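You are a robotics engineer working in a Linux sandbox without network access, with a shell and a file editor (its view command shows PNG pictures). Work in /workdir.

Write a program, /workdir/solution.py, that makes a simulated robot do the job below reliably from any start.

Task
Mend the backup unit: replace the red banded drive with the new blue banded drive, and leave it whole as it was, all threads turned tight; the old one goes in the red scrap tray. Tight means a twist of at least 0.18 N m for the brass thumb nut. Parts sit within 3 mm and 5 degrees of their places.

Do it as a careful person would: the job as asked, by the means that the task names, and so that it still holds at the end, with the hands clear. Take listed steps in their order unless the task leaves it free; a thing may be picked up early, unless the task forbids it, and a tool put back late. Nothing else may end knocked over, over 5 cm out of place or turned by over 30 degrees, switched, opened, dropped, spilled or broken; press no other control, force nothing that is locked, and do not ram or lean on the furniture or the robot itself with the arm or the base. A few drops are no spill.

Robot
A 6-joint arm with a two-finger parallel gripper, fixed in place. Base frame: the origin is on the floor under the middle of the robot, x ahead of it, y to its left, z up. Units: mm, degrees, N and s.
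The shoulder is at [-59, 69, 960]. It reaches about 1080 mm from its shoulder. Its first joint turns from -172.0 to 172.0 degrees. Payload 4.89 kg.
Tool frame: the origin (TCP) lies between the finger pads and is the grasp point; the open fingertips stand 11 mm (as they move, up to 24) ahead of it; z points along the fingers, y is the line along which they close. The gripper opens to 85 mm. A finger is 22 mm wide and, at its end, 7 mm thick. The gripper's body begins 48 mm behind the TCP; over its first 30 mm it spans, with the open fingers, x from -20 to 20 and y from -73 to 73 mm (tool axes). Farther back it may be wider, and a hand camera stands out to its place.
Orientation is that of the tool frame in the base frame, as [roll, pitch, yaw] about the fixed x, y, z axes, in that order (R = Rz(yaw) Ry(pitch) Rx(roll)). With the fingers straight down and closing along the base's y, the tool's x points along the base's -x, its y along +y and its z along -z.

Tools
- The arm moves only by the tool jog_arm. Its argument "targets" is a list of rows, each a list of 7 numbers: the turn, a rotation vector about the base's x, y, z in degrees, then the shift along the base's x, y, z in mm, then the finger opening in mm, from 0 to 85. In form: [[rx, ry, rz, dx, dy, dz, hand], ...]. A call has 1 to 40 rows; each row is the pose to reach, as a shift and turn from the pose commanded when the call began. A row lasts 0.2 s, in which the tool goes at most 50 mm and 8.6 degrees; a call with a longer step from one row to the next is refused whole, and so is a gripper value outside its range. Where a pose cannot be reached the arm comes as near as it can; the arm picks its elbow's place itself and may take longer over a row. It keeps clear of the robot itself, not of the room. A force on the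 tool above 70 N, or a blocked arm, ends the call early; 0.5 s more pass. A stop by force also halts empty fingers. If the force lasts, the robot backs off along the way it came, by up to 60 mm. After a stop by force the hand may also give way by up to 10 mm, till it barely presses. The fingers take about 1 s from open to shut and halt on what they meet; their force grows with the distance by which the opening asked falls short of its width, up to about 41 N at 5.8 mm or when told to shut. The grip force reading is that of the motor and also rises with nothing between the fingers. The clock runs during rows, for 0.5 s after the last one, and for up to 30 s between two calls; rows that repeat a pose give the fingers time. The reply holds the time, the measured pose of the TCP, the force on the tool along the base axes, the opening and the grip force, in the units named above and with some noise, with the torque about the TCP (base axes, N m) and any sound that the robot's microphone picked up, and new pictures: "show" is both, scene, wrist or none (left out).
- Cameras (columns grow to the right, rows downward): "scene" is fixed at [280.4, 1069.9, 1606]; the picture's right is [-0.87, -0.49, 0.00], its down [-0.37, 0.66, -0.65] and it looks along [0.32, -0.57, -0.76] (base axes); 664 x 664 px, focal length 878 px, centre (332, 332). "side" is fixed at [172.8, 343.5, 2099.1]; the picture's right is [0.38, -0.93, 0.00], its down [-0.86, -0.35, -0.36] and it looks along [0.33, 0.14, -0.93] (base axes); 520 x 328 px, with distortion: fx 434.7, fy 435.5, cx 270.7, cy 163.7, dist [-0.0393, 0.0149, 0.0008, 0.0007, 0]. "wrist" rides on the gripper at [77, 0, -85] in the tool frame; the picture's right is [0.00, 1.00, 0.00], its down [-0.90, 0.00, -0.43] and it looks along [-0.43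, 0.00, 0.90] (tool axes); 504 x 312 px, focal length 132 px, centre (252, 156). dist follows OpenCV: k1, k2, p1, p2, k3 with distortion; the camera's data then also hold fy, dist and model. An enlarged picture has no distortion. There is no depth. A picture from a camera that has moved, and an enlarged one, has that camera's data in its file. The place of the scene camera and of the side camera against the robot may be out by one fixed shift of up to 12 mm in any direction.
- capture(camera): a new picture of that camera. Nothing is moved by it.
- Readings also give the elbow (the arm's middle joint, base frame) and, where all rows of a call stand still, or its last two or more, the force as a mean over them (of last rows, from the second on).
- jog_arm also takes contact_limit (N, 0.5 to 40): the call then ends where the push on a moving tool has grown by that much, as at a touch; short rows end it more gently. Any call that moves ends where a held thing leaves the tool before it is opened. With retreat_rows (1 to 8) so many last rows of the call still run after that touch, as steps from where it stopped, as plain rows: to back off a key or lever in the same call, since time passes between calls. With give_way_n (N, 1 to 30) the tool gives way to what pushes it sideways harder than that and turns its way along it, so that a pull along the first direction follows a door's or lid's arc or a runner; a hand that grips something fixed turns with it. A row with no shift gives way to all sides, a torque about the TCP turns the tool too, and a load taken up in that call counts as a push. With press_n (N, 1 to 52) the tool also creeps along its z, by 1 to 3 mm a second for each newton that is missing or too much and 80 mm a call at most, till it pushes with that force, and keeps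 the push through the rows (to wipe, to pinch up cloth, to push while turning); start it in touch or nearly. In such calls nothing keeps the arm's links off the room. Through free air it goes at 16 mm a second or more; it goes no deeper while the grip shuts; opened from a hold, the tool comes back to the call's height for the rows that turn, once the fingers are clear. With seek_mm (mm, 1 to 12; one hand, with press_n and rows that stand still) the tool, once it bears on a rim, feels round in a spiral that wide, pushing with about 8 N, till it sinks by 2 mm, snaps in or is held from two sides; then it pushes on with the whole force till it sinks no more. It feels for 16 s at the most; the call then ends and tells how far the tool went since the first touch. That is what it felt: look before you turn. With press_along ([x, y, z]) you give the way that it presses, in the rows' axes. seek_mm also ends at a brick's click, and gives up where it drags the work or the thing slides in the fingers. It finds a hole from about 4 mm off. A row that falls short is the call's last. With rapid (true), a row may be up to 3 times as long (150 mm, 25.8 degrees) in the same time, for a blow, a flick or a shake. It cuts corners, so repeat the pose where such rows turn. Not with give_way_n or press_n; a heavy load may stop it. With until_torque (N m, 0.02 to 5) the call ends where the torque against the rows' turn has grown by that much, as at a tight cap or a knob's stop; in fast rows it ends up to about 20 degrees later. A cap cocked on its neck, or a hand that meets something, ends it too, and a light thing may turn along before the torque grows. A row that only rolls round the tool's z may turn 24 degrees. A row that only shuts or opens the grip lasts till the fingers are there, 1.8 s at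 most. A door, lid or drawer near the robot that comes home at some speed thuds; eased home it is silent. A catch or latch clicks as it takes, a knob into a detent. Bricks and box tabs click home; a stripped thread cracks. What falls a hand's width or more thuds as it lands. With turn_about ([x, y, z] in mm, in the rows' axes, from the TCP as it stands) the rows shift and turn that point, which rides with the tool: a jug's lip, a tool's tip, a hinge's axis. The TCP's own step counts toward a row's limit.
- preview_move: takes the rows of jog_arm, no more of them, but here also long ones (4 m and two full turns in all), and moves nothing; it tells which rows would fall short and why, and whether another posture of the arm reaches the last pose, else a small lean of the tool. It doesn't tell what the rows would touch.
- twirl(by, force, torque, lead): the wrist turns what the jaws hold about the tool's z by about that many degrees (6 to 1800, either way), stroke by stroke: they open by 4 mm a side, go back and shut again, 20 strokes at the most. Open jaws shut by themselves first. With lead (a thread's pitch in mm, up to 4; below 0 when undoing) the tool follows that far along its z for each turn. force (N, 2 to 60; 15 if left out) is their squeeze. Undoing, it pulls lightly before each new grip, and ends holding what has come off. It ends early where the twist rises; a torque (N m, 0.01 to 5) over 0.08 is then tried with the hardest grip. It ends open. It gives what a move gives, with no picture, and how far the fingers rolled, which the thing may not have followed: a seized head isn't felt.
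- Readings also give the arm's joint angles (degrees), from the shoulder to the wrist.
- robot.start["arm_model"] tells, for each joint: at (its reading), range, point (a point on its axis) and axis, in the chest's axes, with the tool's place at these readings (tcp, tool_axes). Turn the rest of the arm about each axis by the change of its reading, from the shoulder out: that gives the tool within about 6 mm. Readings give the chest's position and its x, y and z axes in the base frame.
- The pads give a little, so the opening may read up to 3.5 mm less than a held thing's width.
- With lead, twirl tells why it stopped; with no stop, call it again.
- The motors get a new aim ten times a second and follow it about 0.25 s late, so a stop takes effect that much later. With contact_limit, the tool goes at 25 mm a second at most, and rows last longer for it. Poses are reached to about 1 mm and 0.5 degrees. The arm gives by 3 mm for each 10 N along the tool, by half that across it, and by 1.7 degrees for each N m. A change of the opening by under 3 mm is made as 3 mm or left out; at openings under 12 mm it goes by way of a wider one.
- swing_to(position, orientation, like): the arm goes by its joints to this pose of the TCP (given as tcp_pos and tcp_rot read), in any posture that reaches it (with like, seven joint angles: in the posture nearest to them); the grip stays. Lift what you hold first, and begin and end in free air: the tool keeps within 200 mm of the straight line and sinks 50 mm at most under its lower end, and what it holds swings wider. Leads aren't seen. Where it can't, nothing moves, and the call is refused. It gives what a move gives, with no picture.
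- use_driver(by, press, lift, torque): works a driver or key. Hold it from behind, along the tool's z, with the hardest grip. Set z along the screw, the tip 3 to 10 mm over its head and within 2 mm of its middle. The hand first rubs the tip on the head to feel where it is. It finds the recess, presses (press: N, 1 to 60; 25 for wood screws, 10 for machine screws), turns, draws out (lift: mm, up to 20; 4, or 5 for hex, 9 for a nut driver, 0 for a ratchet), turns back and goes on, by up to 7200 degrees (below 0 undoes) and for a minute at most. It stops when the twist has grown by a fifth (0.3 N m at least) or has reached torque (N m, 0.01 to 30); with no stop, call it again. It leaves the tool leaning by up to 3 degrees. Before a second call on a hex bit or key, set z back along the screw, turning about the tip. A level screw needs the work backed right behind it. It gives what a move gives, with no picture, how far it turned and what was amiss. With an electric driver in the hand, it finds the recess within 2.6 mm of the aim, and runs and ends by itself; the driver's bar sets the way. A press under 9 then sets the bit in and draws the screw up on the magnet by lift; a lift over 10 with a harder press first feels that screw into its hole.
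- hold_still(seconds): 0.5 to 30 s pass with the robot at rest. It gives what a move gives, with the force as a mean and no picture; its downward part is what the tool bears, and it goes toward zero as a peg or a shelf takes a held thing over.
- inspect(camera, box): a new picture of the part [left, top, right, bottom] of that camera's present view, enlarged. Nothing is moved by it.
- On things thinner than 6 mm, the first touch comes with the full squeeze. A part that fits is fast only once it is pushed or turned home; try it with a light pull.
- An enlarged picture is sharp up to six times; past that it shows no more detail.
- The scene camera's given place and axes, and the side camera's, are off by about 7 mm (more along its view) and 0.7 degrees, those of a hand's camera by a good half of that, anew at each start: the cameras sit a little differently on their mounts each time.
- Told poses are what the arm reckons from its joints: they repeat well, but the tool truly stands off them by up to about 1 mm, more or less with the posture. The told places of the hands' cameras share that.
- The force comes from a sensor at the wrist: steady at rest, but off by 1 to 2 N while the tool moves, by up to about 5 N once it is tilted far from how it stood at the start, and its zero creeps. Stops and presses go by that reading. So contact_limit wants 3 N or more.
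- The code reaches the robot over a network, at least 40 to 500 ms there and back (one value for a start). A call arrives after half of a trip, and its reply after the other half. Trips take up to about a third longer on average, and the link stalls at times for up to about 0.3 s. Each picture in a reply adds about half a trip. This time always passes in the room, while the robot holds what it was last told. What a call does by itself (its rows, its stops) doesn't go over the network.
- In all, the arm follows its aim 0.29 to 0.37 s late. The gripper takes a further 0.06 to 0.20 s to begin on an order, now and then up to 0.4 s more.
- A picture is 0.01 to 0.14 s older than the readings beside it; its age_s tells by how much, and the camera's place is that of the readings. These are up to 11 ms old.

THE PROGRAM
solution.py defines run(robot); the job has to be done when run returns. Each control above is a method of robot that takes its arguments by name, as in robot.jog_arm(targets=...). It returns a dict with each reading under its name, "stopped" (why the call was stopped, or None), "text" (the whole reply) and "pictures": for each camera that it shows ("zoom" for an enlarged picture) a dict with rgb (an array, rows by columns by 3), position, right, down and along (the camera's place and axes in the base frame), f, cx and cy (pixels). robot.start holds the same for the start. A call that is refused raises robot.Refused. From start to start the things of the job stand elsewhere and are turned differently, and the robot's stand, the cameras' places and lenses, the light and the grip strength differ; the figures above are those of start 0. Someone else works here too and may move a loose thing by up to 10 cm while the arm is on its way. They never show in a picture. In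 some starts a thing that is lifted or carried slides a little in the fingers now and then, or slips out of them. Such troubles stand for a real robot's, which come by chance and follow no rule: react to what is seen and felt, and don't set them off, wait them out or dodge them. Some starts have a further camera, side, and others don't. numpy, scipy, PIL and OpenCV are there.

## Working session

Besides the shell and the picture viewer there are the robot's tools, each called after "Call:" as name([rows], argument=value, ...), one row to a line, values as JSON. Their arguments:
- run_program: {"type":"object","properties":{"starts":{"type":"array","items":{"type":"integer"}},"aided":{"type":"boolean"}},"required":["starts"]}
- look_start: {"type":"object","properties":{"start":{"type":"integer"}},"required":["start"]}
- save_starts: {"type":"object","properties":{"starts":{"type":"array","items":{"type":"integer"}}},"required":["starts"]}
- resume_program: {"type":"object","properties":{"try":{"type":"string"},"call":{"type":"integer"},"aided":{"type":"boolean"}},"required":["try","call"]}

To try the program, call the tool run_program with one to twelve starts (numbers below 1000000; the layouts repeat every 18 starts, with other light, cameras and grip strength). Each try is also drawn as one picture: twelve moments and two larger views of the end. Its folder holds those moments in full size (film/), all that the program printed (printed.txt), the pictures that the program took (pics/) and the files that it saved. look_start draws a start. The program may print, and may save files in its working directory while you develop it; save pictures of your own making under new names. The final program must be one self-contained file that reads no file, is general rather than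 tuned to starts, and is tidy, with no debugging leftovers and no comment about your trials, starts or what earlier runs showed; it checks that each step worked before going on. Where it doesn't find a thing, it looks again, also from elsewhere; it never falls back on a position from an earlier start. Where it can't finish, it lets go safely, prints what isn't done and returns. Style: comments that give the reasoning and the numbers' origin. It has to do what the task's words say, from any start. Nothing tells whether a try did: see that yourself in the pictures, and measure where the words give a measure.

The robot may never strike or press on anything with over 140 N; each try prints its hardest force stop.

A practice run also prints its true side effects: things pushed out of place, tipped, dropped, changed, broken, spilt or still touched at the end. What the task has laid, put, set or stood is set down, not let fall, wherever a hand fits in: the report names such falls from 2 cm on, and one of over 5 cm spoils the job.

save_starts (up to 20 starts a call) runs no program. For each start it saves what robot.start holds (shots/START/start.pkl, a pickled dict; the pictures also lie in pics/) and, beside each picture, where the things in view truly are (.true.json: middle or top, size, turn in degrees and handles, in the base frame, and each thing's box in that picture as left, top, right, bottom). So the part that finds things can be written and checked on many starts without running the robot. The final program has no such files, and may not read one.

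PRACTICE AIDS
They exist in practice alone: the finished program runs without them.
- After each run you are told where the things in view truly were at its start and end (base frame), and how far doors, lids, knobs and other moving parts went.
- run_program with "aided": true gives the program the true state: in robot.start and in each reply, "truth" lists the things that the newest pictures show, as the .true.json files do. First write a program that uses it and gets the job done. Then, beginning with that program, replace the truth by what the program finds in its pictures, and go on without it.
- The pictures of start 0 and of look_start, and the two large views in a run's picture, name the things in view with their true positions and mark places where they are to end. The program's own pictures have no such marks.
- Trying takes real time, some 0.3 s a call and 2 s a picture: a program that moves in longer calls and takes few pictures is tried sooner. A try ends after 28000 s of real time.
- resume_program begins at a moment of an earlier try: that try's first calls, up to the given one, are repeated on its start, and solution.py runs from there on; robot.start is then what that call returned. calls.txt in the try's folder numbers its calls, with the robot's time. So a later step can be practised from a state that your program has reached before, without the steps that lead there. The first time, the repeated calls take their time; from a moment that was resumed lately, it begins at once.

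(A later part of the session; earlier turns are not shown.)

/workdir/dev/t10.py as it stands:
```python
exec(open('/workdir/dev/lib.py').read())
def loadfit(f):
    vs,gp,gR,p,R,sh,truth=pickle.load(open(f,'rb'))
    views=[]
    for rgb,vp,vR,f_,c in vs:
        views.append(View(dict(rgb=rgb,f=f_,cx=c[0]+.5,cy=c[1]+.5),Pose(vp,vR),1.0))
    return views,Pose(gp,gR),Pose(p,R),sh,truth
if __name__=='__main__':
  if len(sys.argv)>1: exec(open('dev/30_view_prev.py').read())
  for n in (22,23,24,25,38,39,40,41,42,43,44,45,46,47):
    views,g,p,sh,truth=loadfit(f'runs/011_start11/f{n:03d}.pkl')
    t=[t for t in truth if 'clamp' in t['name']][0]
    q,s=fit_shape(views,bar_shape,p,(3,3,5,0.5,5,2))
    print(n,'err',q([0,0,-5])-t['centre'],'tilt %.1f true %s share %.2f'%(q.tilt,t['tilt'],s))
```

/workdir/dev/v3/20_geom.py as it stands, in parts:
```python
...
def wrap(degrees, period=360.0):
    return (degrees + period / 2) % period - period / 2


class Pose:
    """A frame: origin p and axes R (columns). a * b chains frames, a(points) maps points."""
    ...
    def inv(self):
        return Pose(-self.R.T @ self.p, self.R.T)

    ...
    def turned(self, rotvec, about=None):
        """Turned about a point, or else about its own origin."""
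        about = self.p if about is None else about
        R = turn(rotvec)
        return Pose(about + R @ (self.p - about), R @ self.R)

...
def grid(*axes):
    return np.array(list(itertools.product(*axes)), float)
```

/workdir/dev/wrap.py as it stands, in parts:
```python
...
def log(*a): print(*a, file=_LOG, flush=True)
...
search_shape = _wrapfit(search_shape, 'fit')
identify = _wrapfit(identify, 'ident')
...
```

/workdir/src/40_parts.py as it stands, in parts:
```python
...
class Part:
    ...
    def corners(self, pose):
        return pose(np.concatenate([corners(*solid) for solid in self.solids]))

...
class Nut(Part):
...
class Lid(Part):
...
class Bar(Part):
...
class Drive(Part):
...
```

```bash
cd /workdir && cat > dev/t20.py <<'E'
# collect drive in-hand fits and idents with truth
exec(open('/workdir/dev/t10.py').read().split("if __name__")[0])
import re
def cases(runs):
    H,I=[],[]
    for f in sorted(glob.glob('runs/0*/log.txt')):
        if f[5:8] not in runs: continue
        L=open(f).read().split('\n'); part=None
        for i,l in enumerate(L):
            m=re.match(r'> (examine|lift) (\w+)',l)
            if m: part=m[2]
            m=re.match(r'\s+(fit|ident)(\d+) share',l)
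            if m and i+1<len(L):
                p=f[:-7]+'f%03d.pkl'%int(m[2])
                if '< in_hand' in L[i+1]: H.append((p,part))
                if m[1]=='ident' and '< examine [' in L[i+1]: I.append((p,part))
    return H,I
PARTS=dict(red=Drive('red',redness,0),blue=Drive('blue',blueness,0),clamp=Bar(),thumb=Nut(),lid=Lid())
def near(truth,key,p,part):
    T=[t for t in truth if key in t['name'] and 'tray' not in t['name'] and 'goal' not in t['name']]
    c=part.corners(p); c=p((part.corners(Pose()).min(0)+part.corners(Pose()).max(0))/2)
    return min(T,key=lambda t:np.linalg.norm(c-t['centre']),default=None),c
def hand_test(item):
    f,key=item; part=PARTS[key]; views,g,p,sh,truth=loadfit(f)
    T=[t for t in truth if key in t['name'] and 'drive' in t['name'] and 'goal' not in t['name']]
    if not T: return None
    t=max(T,key=lambda t:t['centre'][2]); out=[]
    for off in (0,-6,6):
        pose=g.turned((0,off,0),np.zeros(3))
        guesses=[pose.turned((0,s,0),np.zeros(3)) for s in sorted(range(-16,17,2),key=abs)]
        q,s=search_shape(views,part.shape,guesses,grid(np.arange(-7.5,7.6,1.5),(0,),np.arange(-12,4,1.5)),part.play)
        out.append((abs(q.tilt-t['tilt']),s))
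    return f,key,t['tilt'],abs(p.inv()(views[0].pose.p)[0]),out
def ident_test(item):
    f,key=item; part=PARTS[key]; views,g,p,sh,truth=loadfit(f)
    t,c=near(truth,key,p,part)
    if not t or np.linalg.norm(c-t['centre'])>25: return None
    q,s=identify(views,part,g); _,c=near(truth,key,q,part)
    e=lambda x:abs(x.tilt-t['tilt']) if key!='clamp' else abs(abs(wrap(x.tilt,180))-abs(wrap(t['tilt'],180)))
    return f,key,t['tilt'],e(p),e(q),np.linalg.norm(c-t['centre']),sh,s
if __name__=='__main__':
    from multiprocessing import Pool
    H,I=cases(sys.argv[2].split(','))
    with Pool(2) as P:
        if sys.argv[1]=='hand':
            R=[r for r in P.map(hand_test,[h for h in H if h[1] in('red','blue')][::int(sys.argv[3])]) if r]
            E=np.array([[o[0] for o in r[4]] for r in R]); S=np.array([r[4][0][1] for r in R]); print(len(R),'mean',E.mean(0),'>2deg',(E>2).sum(0),'share',np.percentile(S,[0,10,50]))
            for r in R:
                if max(o[0] for o in r[4])>2: print(r[0][5:],r[1],r[2],'eye %.0f'%r[3],np.array(r[4]).T.round(2).tolist())
        else:
            R=[r for r in P.map(ident_test,[h for h in I if h[1] in sys.argv[3].split(',')]) if r]
            A=np.array([r[3:] for r in R]); print(len(R),'mean',A.mean(0),'>2deg',(A[:,:2]>2).sum(0),'min share',A[:,3:].min(0))
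            for r in R:
                if r[4]>2 or r[5]>3 or r[7]<0.7: print(r[0][5:],r[1],r[2],np.array(r[3:]))
E
export OMP_NUM_THREADS=1; time python3 dev/t20.py hand 020,023 2 | cut -c1-140 | head -30
```

```text
36 mean [1.46 1.45 1.7 ] >2deg [6 6 5] share [0.63 0.66 0.76]
020_start18/f037.pkl red 0 eye 100 [[0.96, 5.9, 5.89], [0.67, 0.6, 0.59]]
020_start21/f043.pkl blue 0 eye 81 [[2.88, 2.88, 6.64], [0.68, 0.68, 0.68]]
023_start11/f046.pkl blue 2 eye 88 [[4.03, 4.02, 10.1], [0.63, 0.63, 0.63]]
023_start11/f048.pkl blue 7 eye 89 [[5.76, 5.75, 5.75], [0.77, 0.76, 0.76]]
023_start11/f050.pkl blue 7 eye 84 [[4.02, 0.25, 0.28], [0.78, 0.77, 0.78]]
023_start16/f044.pkl blue 0 eye 14 [[3.84, 3.84, 0.7], [0.77, 0.77, 0.76]]
023_start16/f046.pkl blue 10 eye 5 [[7.99, 6.21, 7.99], [0.7, 0.78, 0.7]]
real	0m16.669s
user	0m29.604s
sys	0m0.132s
```

```bash
cd /workdir && wc -l src/* && cat src/00_head.py src/10_sizes.py src/20_geom.py
```

```text
   27 src/00_head.py
   21 src/10_sizes.py
   96 src/20_geom.py
  252 src/30_view.py
  270 src/40_parts.py
  152 src/50_arm.py
  163 src/60_eyes.py
  395 src/70_bench.py
  109 src/75_wrench.py
  315 src/80_job.py
 1800 total
"""Replaces the faulty drive of the backup unit.

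Order of work: undo both thumb nuts, lift off the lid and the clamp bar, lay the red banded
drive in the scrap tray, push the blue banded one home, put bar, lid and nuts back, tighten.

The hand camera is calibrated on the two nuts. Every part is looked at just before it is
gripped, looked at again between the fingers before it is set down, and lowered by touch.
Units are mm, degrees, N and N m.
"""
import functools
import itertools

import cv2
import numpy as np
from scipy.ndimage import gaussian_filter1d, maximum_filter1d
from scipy.optimize import least_squares
from scipy.spatial.transform import Rotation


class Mishap(Exception):
    """A step went wrong in a way that another attempt may mend."""


class Unfinished(Exception):
    """The job cannot go on."""


# ---------------------------------------------------------------- the unit's measures
# Measured on the work with the hand camera and by touch. The unit's frame has its origin
# midway between the tops of the tight nuts, y towards the robot and z up.

STUD = 62.0          # from the middle to either stud
STUD_TIP = -8.0
LID_TOP = -20.0      # the lid's plate; its handle reaches up to 0
BAR_TOP = -23.0
DRIVE_TOP = -33.0
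BASE_TOP = -68.0     # the face with the slots
BOARD = -143.0       # the board that unit, tray and spare drive stand on
MAT = -153.0
BACK = -200.0        # behind this y stands the leaflet
LANE = 80.0          # from this y on, the mat along the board's front edge is kept clear
SLOTS = (-32.0, 0.0, 32.0)
PITCH = 1.0          # M6, right-handed
THREAD = 6.4         # how high a nut's top stands where its thread begins
NUT_OPENING = 38.0   # clears the nut by 6 mm a side, and the lid's handle
TIGHT = 0.18         # as the task asks


# ---------------------------------------------------------------- geometry

UP = np.array([0.0, 0.0, 1.0])


def vec(*values):
    return np.array(values, float)


def normed(v):
    return v / np.linalg.norm(v)


def turn(rotvec):
    """Rotation matrix of a rotation vector in degrees."""
    return Rotation.from_rotvec(np.array(rotvec, float), degrees=True).as_matrix()


def turn_vector(matrix):
    return Rotation.from_matrix(matrix).as_rotvec(degrees=True)


def swing(a, b):
    """Rotation vector of the shortest turn from one direction to another."""
    axis = np.cross(a, b)
    sine = np.linalg.norm(axis)
    return axis * np.degrees(np.arctan2(sine, a @ b)) / max(sine, 1e-9)


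def heading(v):
    return np.degrees(np.arctan2(v[1], v[0]))


def bearing(degrees):
    return vec(np.cos(np.radians(degrees)), np.sin(np.radians(degrees)), 0)


def wrap(degrees, period=360.0):
    return (degrees + period / 2) % period - period / 2


class Pose:
    """A frame: origin p and axes R (columns). a * b chains frames, a(points) maps points."""

    def __init__(self, p=(0, 0, 0), R=np.eye(3)):
        self.p, self.R = np.array(p, float), np.array(R, float)

    def __call__(self, points):
        return np.asarray(points, float) @ self.R.T + self.p

    def __mul__(self, other):
        return Pose(self(other.p), self.R @ other.R)

    def inv(self):
        return Pose(-self.R.T @ self.p, self.R.T)

    def shifted(self, d):
        return Pose(self.p + d, self.R)

    def turned(self, rotvec, about=None):
        """Turned about a point, or else about its own origin."""
        about = self.p if about is None else about
        R = turn(rotvec)
        return Pose(about + R @ (self.p - about), R @ self.R)

    def nudged(self, x):
        """Shifted by x[:3] and turned by x[3:]."""
        return self.turned(x[3:]).shifted(x[:3])

    @property
    def yaw(self):
        return heading(self.R[:, 0])

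    @property
    def tilt(self):
        return np.degrees(np.arccos(np.clip(self.R[2, 2], -1, 1)))


def level(p, yaw=0.0):
    return Pose(p, turn(yaw * UP))


def hand(side, lean=0.0):
    """Tool axes with the fingers down and the camera (tool x) towards the heading `side`.
    A positive lean tips the fingers that way too, which puts the camera on top."""
    return turn(side * UP) @ turn([0, -lean, 0]) @ np.diag([1.0, -1.0, -1.0])


def corners(low, high):
    return np.array(list(itertools.product(*zip(low, high))), float)


def grid(*axes):
    return np.array(list(itertools.product(*axes)), float)
```

```bash
cd /workdir && cat src/30_view.py src/40_parts.py
```

```text
# ---------------------------------------------------------------- pictures

def yellowness(rgb):
    return (np.minimum(rgb[..., 0], rgb[..., 1]) - rgb[..., 2]) / (rgb.max(-1) + 20)


def blueness(rgb):
    return (rgb[..., 2] - np.maximum(rgb[..., 0], 2 * rgb[..., 1] - rgb[..., 2])) / (rgb.max(-1) + 20)


def redness(rgb):
    return (rgb[..., 0] - rgb[..., 1:].max(-1)) / (rgb.max(-1) + 20)


def darkness(rgb):
    return -0.5 * np.log(rgb.mean(-1) + 20)


def white_balance(rgb):
    """Gains that take the colour cast out: most of a wide picture is grey."""
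    log = np.log(rgb[(rgb.min(-1) > 50) & (rgb.max(-1) < 245)] + 1.0)
    return np.exp(-np.median(log - log.mean(1, keepdims=True), axis=0))


def told_camera(picture):
    axes = np.array([picture["right"], picture["down"], picture["along"]]).T
    return Pose(picture["position"], Rotation.from_matrix(axes).as_matrix())


class View:
    """A picture with its pinhole camera."""

    def __init__(self, picture, pose, gains):
        self.pose, self.f = pose, picture["f"]
        # cx and cy count from the picture's corner, array indices from a pixel's middle.
        self.centre = vec(picture["cx"] - 0.5, picture["cy"] - 0.5)
        self.rgb = (picture["rgb"] * gains).astype(np.float32)
        self.size = np.array(self.rgb.shape[1::-1])

    def project(self, points):
        local = self.pose.inv()(points)
        return self.f * local[..., :2] / np.maximum(local[..., 2:], 1.0) + self.centre

    def ray(self, pixel):
        return normed(self.pose.R @ np.append((pixel - self.centre) / self.f, 1.0))

    def inside(self, pixels, margin=0):
        return np.all((pixels >= margin) & (pixels <= self.size - 1 - margin), axis=-1)

    def colours(self, pixels):
        """Colours at an array of pixels; black outside the picture."""
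        rows = np.float32(pixels).reshape(-1, pixels.shape[-2], 2)
        found = cv2.remap(self.rgb, rows[..., 0], rows[..., 1], cv2.INTER_LINEAR)
        return found.reshape(pixels.shape[:-1] + (3,))

    def scale(self, point):
        """Pixels per mm at a point."""
        return self.f / max(self.pose.inv()(point)[2], 1.0)

    def patches(self, mask, least=12):
        """Patches of a mask: pixel area, middle, and the two ends of the longest axis."""
        mask = cv2.morphologyEx(np.uint8(mask), cv2.MORPH_CLOSE, np.ones((3, 3)))
        mask = cv2.morphologyEx(mask, cv2.MORPH_OPEN, np.ones((2, 2)))
        found = []
        for outline in cv2.findContours(mask, cv2.RETR_LIST, cv2.CHAIN_APPROX_NONE)[0]:
            area = cv2.contourArea(outline, oriented=True)
            if -area >= least:  # holes run the other way round
                middle, (a, b), angle = cv2.minAreaRect(outline)
                half = bearing(angle + 90 * (a < b))[:2] * max(a, b) / 2
                found.append((len(outline) / 2 - area, vec(*middle), middle + np.outer([-1, 1], half)))
        return found


class Plan:
    """A view redrawn to scale on the x-y plane of a frame, `half` mm to each side."""

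    def __init__(self, view, frame, half, step):
        self.frame, self.step = frame, step
        self.n = int(half / step)
        ticks = np.arange(-self.n, self.n + 1) * step
        x, y = np.meshgrid(ticks, ticks)
        pixels = view.project(frame(np.dstack([x, y, 0 * x])))
        self.seen = view.inside(pixels)
        self.rgb = view.colours(pixels)

    def point(self, column, row):
        return self.frame([(column - self.n) * self.step, (row - self.n) * self.step, 0])

    def blobs(self, mask, least):
        """Patches of the mask over `least` mm2, largest first: (frame with x along the
        patch, length, width, area) of the tightest rectangle round each."""
        mask = cv2.morphologyEx(np.uint8(mask & self.seen), cv2.MORPH_OPEN, np.ones((2, 2)))
        found = []
        for outline in cv2.findContours(mask, cv2.RETR_EXTERNAL, cv2.CHAIN_APPROX_NONE)[0]:
            area = (cv2.contourArea(outline) + len(outline) / 2) * self.step ** 2
            if area >= least:
                (column, row), (a, b), angle = cv2.minAreaRect(outline)
                axes = self.frame.R @ turn((angle + 90 * (a < b)) * UP)
                found.append((Pose(self.point(column - 0.5, row - 0.5), axes),
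                              (max(a, b) + 1) * self.step, (min(a, b) + 1) * self.step, area))
        return sorted(found, key=lambda blob: -blob[3])


# ---------------------------------------------------------------- fitting shapes to edges
# A shape is a function of the eye's place in the shape's own frame. It returns its visible
# edges as groups (points, tangents, outward directions, feature); the feature is a colour
# measure that falls when the edge is crossed outwards, or None for any change of colour.

def circle(centre, radius, feature, count=48):
    angle = np.linspace(0, 2 * np.pi, count, endpoint=False)
    out = np.stack([np.cos(angle), np.sin(angle), 0 * angle], 1)
    return vec(*centre) + radius * out, np.cross(UP, out), out, feature


def cylinder_outline(eye, radius, low, high):
    """The silhouette of an upright cylinder's side, with the near halves of its two rims."""
    groups = []
    for z in (low, high):
        points, tangents, out, _ = circle((0, 0, z), radius, None, 48)
        near = out @ eye > radius
        groups.append((points[near], tangents[near], out[near], None))
    run = np.arange(low + 1, high - 0.9, 1.5)
    aside = np.degrees(np.arccos(min(radius / max(np.hypot(*eye[:2]), 1e-6), 1)))
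    for out in (bearing(heading(eye) + aside), bearing(heading(eye) - aside)):
        groups.append((radius * out + np.outer(run, UP), np.tile(UP, (len(run), 1)),
                       np.tile(out, (len(run), 1)), None))
    return [group for group in groups if len(group[0]) and aside > 0]


def box_outline(eye, low, high, feature, spacing=2.0, trim=1.5):
    """The silhouette of a box: the edges between a face that is seen and one that is not."""
    bounds, groups = (vec(*low), vec(*high)), []
    for along in range(3):
        i, j = (along + 1) % 3, (along + 2) % 3
        for si, sj in ((0, 0), (0, 1), (1, 0), (1, 1)):
            out = np.zeros(3)
            out[i], out[j] = 2 * si - 1, 2 * sj - 1
            if ((eye[i] - bounds[si][i]) * out[i] > 0) == ((eye[j] - bounds[sj][j]) * out[j] > 0):
                continue
            run = np.arange(low[along] + trim, high[along] - trim + 0.01, spacing)
            points = np.zeros((len(run), 3))
            points[:, along], points[:, i], points[:, j] = run, bounds[si][i], bounds[sj][j]
            groups.append((points, np.tile(np.eye(3)[along], (len(run), 1)),
                           np.tile(out, (len(run), 1)), feature))
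    return groups


def find_edges(view, shape, pose, reach):
    """Searches across each edge of the shape, `reach` mm to either side. Returns the
    shape's points, the pixels found for them, the normals there, and the number sought."""
    found, sought = [], 0
    for points, tangents, outward, feature in shape(pose.inv()(view.pose.p)):
        at = view.project(pose(points))
        along = view.project(pose(points + 0.1 * tangents)) - at
        along /= np.linalg.norm(along, axis=1, keepdims=True) + 1e-9
        normal = along[:, ::-1] * [1, -1]
        normal *= np.sign(np.sum(normal * (view.project(pose(points + 0.1 * outward)) - at), 1))[:, None]
        span = max(2.5, reach * view.scale(pose(points.mean(0))))
        usable = view.inside(at, 4)
        if not usable.any():
            continue
        points, at, along, normal = points[usable], at[usable], along[usable], normal[usable]
        sought += len(at)
        offsets = np.arange(-np.ceil(span) - 2, np.ceil(span) + 2.1, 0.5)
        line = at[:, None] + offsets[:, None] * normal[:, None]
        profile = sum(view.colours(line + k * along[:, None]) for k in (-1, 0, 1)) / 3
        profile = gaussian_filter1d(profile, 1.5, axis=1)
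        if feature is None:
            log = np.log(profile + 20)
            slope = 0.4 * np.linalg.norm(log[:, 4:] - log[:, :-4], axis=2)
        else:
            slope = feature(profile[:, :-4]) - feature(profile[:, 4:])
        offsets = offsets[2:-2]
        slope = slope * view.inside(line[:, 2:-2], 3)
        # Of two edges the one nearer to where it was expected is preferred.
        best = np.argmax((slope * np.exp(-0.5 * (offsets / span) ** 2))[:, 1:-1], 1) + 1
        good = slope[np.arange(len(at)), best] > 0.03  # the grain makes steps of about 0.01
        # A colour measure is steepest off the edge's middle, so the plain colours place it.
        change = np.linalg.norm(profile[:, 3:-1] - profile[:, 1:-3], axis=2) ** 2 + 1e-6
        offset = offsets[best]
        for _ in range(3):
            weights = change * np.exp(-0.5 * (offsets - offset[:, None]) ** 2)
            offset = weights @ offsets / weights.sum(1)
        found.append((points[good], (at + offset[:, None] * normal)[good], normal[good]))
    if not found:
        return np.zeros((0, 3)), np.zeros((0, 2)), np.zeros((0, 2)), 0
    return (*(np.concatenate(part) for part in zip(*found)), sought)


def fit_shape(views, shape, guess, spread, reaches=(2.5, 1.5, 1.0, 0.6)):
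    """The pose near `guess` that lays the shape on the edges of the views, and the share of
    its edge points that then lie on an edge. `spread` tells how far the guess may be off
    (3 shifts in mm, 3 turns in degrees); 0 keeps that part fixed."""
    spread = vec(*spread)
    x, share = np.zeros(6), 0.0
    for reach in reaches:
        edges = [find_edges(view, shape, guess.nudged(x * spread), reach) for view in views]
        if sum(len(edge[0]) for edge in edges) < 12:
            return guess, 0.0

        def misses(x):
            pose = guess.nudged(x * spread)
            return np.concatenate([np.sum((view.project(pose(points)) - pixels) * normals, 1)
                                   for view, (points, pixels, normals, _) in zip(views, edges)])

        for width in np.maximum(0.8, reach * views[0].scale(guess.p) * vec(0.6, 0.3, 0.15, 0.15)):
            miss = misses(x)
            slopes = np.stack([(misses(x + 1e-3 * e) - miss) / 1e-3 for e in np.eye(6)], 1)
            # Cauchy weights. Neighbouring points err alike, so each counts only as a
            # measurement good to 2 pixels against the guess.
            weights = 0.25 / (1 + (miss / width) ** 2)
            x = x - np.linalg.solve(slopes.T * weights @ slopes + np.eye(6),
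                                    slopes.T @ (weights * miss) + x)
        share = np.sum(np.abs(misses(x)) < 1.5) / sum(edge[3] for edge in edges)
    return guess.nudged(x * spread), share


def scan_shape(views, shape, guess, shifts, slack):
    """The best of many shifts of a guess and its score, which tells how much the colour
    changes within `slack` mm across the shape's edges."""
    total, count = np.zeros(len(shifts)), 0
    for view in views:
        step = max(1.5, slack * view.scale(guess.p))
        for points, _, outward, feature in shape(guess.inv()(view.pose.p)):
            points, outward = points[::2], outward[::2]
            normal = view.project(guess(points + 0.1 * outward)) - view.project(guess(points))
            normal *= step / (np.linalg.norm(normal, axis=1, keepdims=True) + 1e-9)
            at = view.project(guess(points) + shifts[:, None])
            inner, outer = view.colours(at - normal), view.colours(at + normal)
            if feature is None:
                change = 0.4 * np.linalg.norm(np.log((inner + 20) / (outer + 20)), axis=2)
            else:
                change = feature(inner) - feature(outer)
            total += np.sum(np.tanh(change / 0.1) * view.inside(at, step + 1), axis=1)
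            count += len(points)
    return guess.shifted(shifts[np.argmax(total)]), total.max() / max(count, 1)


def search_shape(views, shape, guesses, shifts, spread, slack=1.2, tries=6):
    """Fits the shape from the most promising of the shifted guesses, and from the first
    guess as it stands, which wins when all is nearly even."""
    seeds = sorted((scan_shape(views, shape, guess, shifts, slack) for guess in guesses),
                   key=lambda seed: -seed[1])
    first = fit_shape(views, shape, guesses[0], spread)
    best = max((fit_shape(views, shape, pose, spread) for pose, _ in seeds[:tries]), key=lambda fit: fit[1])
    return best if best[1] > first[1] + 0.02 else first


def around(half, step):
    """Level shifts of up to `half` mm each way."""
    ticks = np.arange(-half, half + 0.01, step)
    return grid(ticks, ticks, (0,))


# ---------------------------------------------------------------- the parts
# A part's frame has its origin in the middle of its top face and z up. The fingers close
# along its y unless it has fallen over.

def bore_shape(eye):
    return [circle((0, 0, 0), 3.35, None, 32)]


def nut_top_shape(eye):
    return bore_shape(eye) + [circle((0, 0, 0), 12.05, None, 64)]


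def nut_shape(eye):
    """A knurled head of 26 by 14 mm on a collar of 15.6 by 6 mm."""
    rise = normed(eye - Nut.middle)[2]
    groups = []
    if rise > 0.3:
        groups += nut_top_shape(eye)
    if rise < -0.3:
        groups += [circle((0, 0, -20), 3.35, None, 32), circle((0, 0, -20), 7.8, None, 40)]
    if rise < -0.8:
        groups += [circle((0, 0, -14), 12.6, None, 64)]
    elif rise < 0.7:
        groups += cylinder_outline(eye, 12.8, -14, 0)
    if abs(rise) < 0.3:
        groups += cylinder_outline(eye, 7.8, -20, -14)
    return groups


def lid_shape(eye):
    return ([circle((x, 0, 0), 4.0, None, 32) for x in (-STUD, STUD)]
            + box_outline(eye, *Lid.solids[1], darkness)
            + box_outline(eye, *Lid.solids[0], None, spacing=8, trim=10))


def bar_shape(eye):
    faces = [z for z, seen in ((0, eye[2] > 20), (-10, eye[2] < -30)) if seen]
    return ([circle((x, 0, z), 3.8, None, 32) for x in (-STUD, STUD) for z in faces]
            + box_outline(eye, *Bar.solids[0], yellowness, spacing=3))


def drive_shape(colour):
    return lambda eye: (box_outline(eye, (-5, -35, -14.5), (5, 35, 0), colour, spacing=1.5)
                        + box_outline(eye, *Drive.solids[0], None, spacing=3))


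def tray_shape(eye):
    return box_outline(eye, (-72, -58, -26), (72, 58, 0), redness, spacing=4, trim=6)


def fingertips(width):
    """How far the fingertips stand ahead of the TCP: they swing on 57 mm links, from 24 mm
    when shut to 11 mm when open."""
    return np.sqrt(57 ** 2 - max(width / 2 - 6.5, 0) ** 2) - 33


def finger_drop(R, up=UP):
    """How far the lowest corner of the fingers hangs under the point where the pads bear,
    which is 8 mm behind the tips; the fingers are 22 mm wide."""
    return 8 * abs(up @ R[:, 2]) + 11 * abs(up @ R[:, 0])


def poke(point, R):
    """The pose in which the shut fingertips just touch a point from above."""
    return Pose(point + finger_drop(R) * UP - (fingertips(0) - 8) * R[:, 2], R)


class Grip:
    """A way to hold a part: the part's pose in the tool frame, and the width held."""

    def __init__(self, held, width):
        self.held, self.width = held, width
        self.opening = min(width + 18, 85)
        self.pads = vec(0, 0, fingertips(width) - 8)

    def tool(self, pose):
        """The tool's pose that goes with a pose of the part."""
        return pose * self.held.inv()

    def hover(self, pose, height):
        """Where the open fingers start down round the part: straight over it, or square to
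        their closing line where that slopes."""
        tool = self.tool(pose)
        return tool.shifted(height * normed(UP - tool.R[2, 1] * tool.R[:, 1]))


class Part:
    """A loose part. Each kind has:

    solids         the boxes that it is made of
    widths         its width along each axis that the fingers may close on, the best first
    middle         where the pads are to bear
    free_at, pull  how far it is lifted out of its place, and with how much force at most
    shape, agree   its outline, and the share of that which must be seen to trust a fit
    colour, mask   the colour patch by which it is sought
    mark, ...      that patch's middle and length, and the part's axis that it runs along
    turns          the turns about that patch in which it may be lying
    size           how far it may reach from that patch
    footprint      half the room that it takes on the mat
    postures       (turn, cost) of the ways to set it down, in the unit's axes
    """

    pose = None   # None while it is in the fingers or lost
    last = None   # its pose when it was last seen or held
    pull, gap, twin_cost = 10, 1.5, 15
    play = (3, 0.5, 5, 0.5, 5, 0.5)   # between the pads it can only slide and swivel
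    postures = [((0, 0, 0), 0)]

    def corners(self, pose):
        return pose(np.concatenate([corners(*solid) for solid in self.solids]))

    def bulk(self, pose):
        """Points all through the part, under 12 mm apart."""
        return pose(np.concatenate([grid(*(np.linspace(a, b, (b - a) // 24 * 2 + 3) for a, b in zip(*solid)))
                                    for solid in self.solids]))

    def floor(self, pose):
        """A point and the normal of the plane that the fingers must stay `gap` mm over."""
        return self.corners(pose).min(0), UP

    def twins(self, pose):
        """The poses in which the part looks the same."""
        return [pose, pose * level((0, 0, 0), 180)]

    def goals(self, pose, cost=0):
        """(pose, cost) of the ways to fill a place; best the same way round as before."""
        return [(twin, cost + self.twin_cost * (k > 0)) for k, twin in enumerate(self.twins(pose))]

    def standing(self, place, R):
        """The pose with these axes in which the part stands centred on a place."""
        points = self.corners(Pose(R=R))
        low, high = points.min(0), points.max(0)
        return Pose(place - np.append((low + high)[:2] / 2, low[2]), R)

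    def rests(self, place, unit):
        """The goals for setting the part down on a place."""
        return [goal for rotvec, cost in self.postures
                for goal in self.goals(self.standing(place, unit.R @ turn(rotvec)), cost)]

    def grasp(self, pose, axis, lean):
        """The tool's pose for closing on the part along one of its axes."""
        across, width = pose.R[:, axis], self.widths[axis]
        R = hand(heading(across) + 90, lean)
        R = turn(swing(R[:, 1], across)) @ R
        pads, (floor, up) = pose(self.middle), self.floor(pose)
        drop = finger_drop(R, up) + (width / 2 + 7) * abs(across @ up)
        pads += max(self.gap + drop - (pads - floor) @ up, 0) * up
        return Pose(pads - (fingertips(width) - 8) * R[:, 2], R)

    def grips(self, pose):
        """(grip, cost) of the ways to take the part when it lies so."""
        up = self.floor(pose)[1]
        tools = [(self.grasp(twin, axis, lean), width, rank) for twin in self.twins(pose)
                 for rank, (axis, width) in enumerate(self.widths.items()) if abs(twin.R[2, axis]) < 0.7
                 for lean in range(-45, 46, 5)]
        return [(Grip(tool.inv() * pose, width), 12 * rank) for tool, width, rank in tools
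                if tool.R[:, 2] @ up < -0.64]   # within 50 degrees of square to the floor

    def let_down(self, grip, pose):
        """The tool's way from where the part first bears to where it is let go."""
        return [grip.tool(pose)]


class Nut(Part):
    name, threaded = "thumb nut", False
    solids = [((-13, -13, -14), (13, 13, 0)), ((-8, -8, -20), (8, 8, -14))]
    widths, middle, gap, free_at, twin_cost = {1: 26, 2: 20}, vec(0, 0, -9), 3, 16, 0
    shape, agree, colour = staticmethod(nut_shape), 0.65, staticmethod(yellowness)
    play = (0.3, 0.5, 5, 0.5, 3, 0.1)   # one view hardly tells a shift from a drop
    mark, mark_length, mark_axis, size, footprint = vec(0, 0, -7), 29, None, 35, (13, 13)
    # At 47 degrees it rests on the rims of head and collar.
    turns = [(180, 0, 0)] + [tilt * bearing(way) for tilt in (20, 47, 90) for way in range(0, 360, 20)]
    # Turning it over takes two quarter turns, with a rest on its side between them.
    postures = [((0, 0, 0), 0), ((-90, 0, 0), 20), ((0, -90, 0), 22), ((0, 90, 0), 26), ((90, 0, 0), 26)]

    @staticmethod
    def mask(rgb):
        return (yellowness(rgb) > 0.22) & (redness(rgb) < 0.35)

    def twins(self, pose):
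        # The first of them has its x level.
        level_x = pose * level((0, 0, 0), heading(pose.R[2]) + 90) if 1 < pose.tilt < 179 else pose
        return [level_x * level((0, 0, 0), yaw) for yaw in range(0, 360, 30)]


class Lid(Part):
    name = "lid"
    solids = [((-80, -48, -48), (80, 48, 0)), ((-23, -7, 0), (23, 7, 20))]
    widths, middle, free_at = {1: 14, 0: 46}, vec(0, 0, 9), 66
    shape, agree, colour = staticmethod(lid_shape), 0.45, staticmethod(darkness)
    mark, mark_length, mark_axis, size, footprint = vec(0, 0, 12), 48, 0, 100, (80, 48)
    turns = grid((-90, *range(-40, 41, 10), 90), range(-30, 31, 10), range(-12, 13, 4))

    @staticmethod
    def mask(rgb):
        """The handle: narrow, and much darker than what is round it."""
        grey = rgb.max(-1)
        return grey < 0.55 * cv2.morphologyEx(grey, cv2.MORPH_CLOSE, np.ones((35, 35)))

    def floor(self, pose):
        return pose.p, pose.R[:, 2]


class Bar(Part):
    name = "clamp bar"
    solids = [((-72, -9, -10), (72, 9, 0))]
    widths, middle, free_at = {1: 18, 2: 10}, vec(0, 0, -5), 31
    shape, agree, colour = staticmethod(bar_shape), 0.55, staticmethod(yellowness)
    mask = staticmethod(Nut.mask)
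    mark, mark_length, mark_axis, size, footprint = vec(0, 0, -5), 144, 0, 85, (72, 9)
    turns = grid((-30, 0, 30, 90), range(-9, 10, 3), range(-4, 5, 2))
    # From its side it is turned half way, and drops flat when it is let go.
    postures = [((0, 0, 0), 0), ((45, 0, 0), 20), ((-45, 0, 0), 20)]

    def twins(self, pose):
        return super().twins(pose) + super().twins(pose * Pose((0, 0, -10), turn([180, 0, 0])))


class Tray(Part):
    """It is never handled; the origin is level with its rim."""

    solids = [((-72, -58, -26), (72, 58, -22)),
              *(((x, -58, -26), (x + 3, 58, 0)) for x in (-72, 69)),
              *(((-72, y, -26), (72, y + 3, 0)) for y in (-58, 55))]
    colour = staticmethod(redness)


class Drive(Part):
    solids = [((-5, -35, -100), (5, 35, 0))]
    widths, middle, pull, agree = {1: 70, 0: 10}, vec(0, 0, -20), 22, 0.4
    mark, mark_length, mark_axis, size, footprint = vec(0, 0, -6), 70, 1, 100, (50, 50)
    turns = [turn_vector(turn(yaw * UP) @ turn([0, tip, 0]))
             for yaw in (-4, 0, 4) for tip in range(-180, 180, 6)]

    def __init__(self, name, colour, free_at):
        self.name, self.colour, self.free_at = name, colour, free_at
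        self.shape = drive_shape(colour)

    def mask(self, rgb):
        return self.colour(rgb) > 0.33

    def slanted(self, place, ways):
        """Goals for laying the drive flat on a place, with its foot towards one of the ways.
        The hand cannot lie that low, so the foot may have to be set down at a slant."""
        goals = []
        for way, slope in grid(ways, (0, 15, 30, 45, 60)):
            pose = Pose(R=turn(way * UP) @ turn([0, slope - 90, 0]))
            pose = pose.shifted(place + 50 * bearing(way) - pose([-5, 0, -100]))
            goals += [(twin, (slope / 15) ** 2) for twin in self.twins(pose)]
        return goals

    def rests(self, place, unit):
        return self.slanted(place, unit.yaw + vec(0, 90, 180, 270))

    def let_down(self, grip, pose):
        """From a slant the head is lowered round the foot, while the drive swivels between
        the pads, until the fingers are 3 mm over the floor."""
        tool = grip.tool(pose)
        foot = min(pose([[-5, 0, -100], [5, 0, -100]]), key=lambda edge: edge[2])
        pads = tool(grip.pads) - foot
        length, lowest = np.linalg.norm(pads), finger_drop(tool.R) + 3
        if pose.tilt < 20 or pads[2] < lowest + 2:
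            return [tool]
        slopes = np.linspace(np.arcsin(pads[2] / length), np.arcsin(lowest / length), 18)
        return [tool.shifted(length * (np.sin(s) * UP + np.cos(s) * bearing(heading(pads))) - pads)
                for s in slopes]
```

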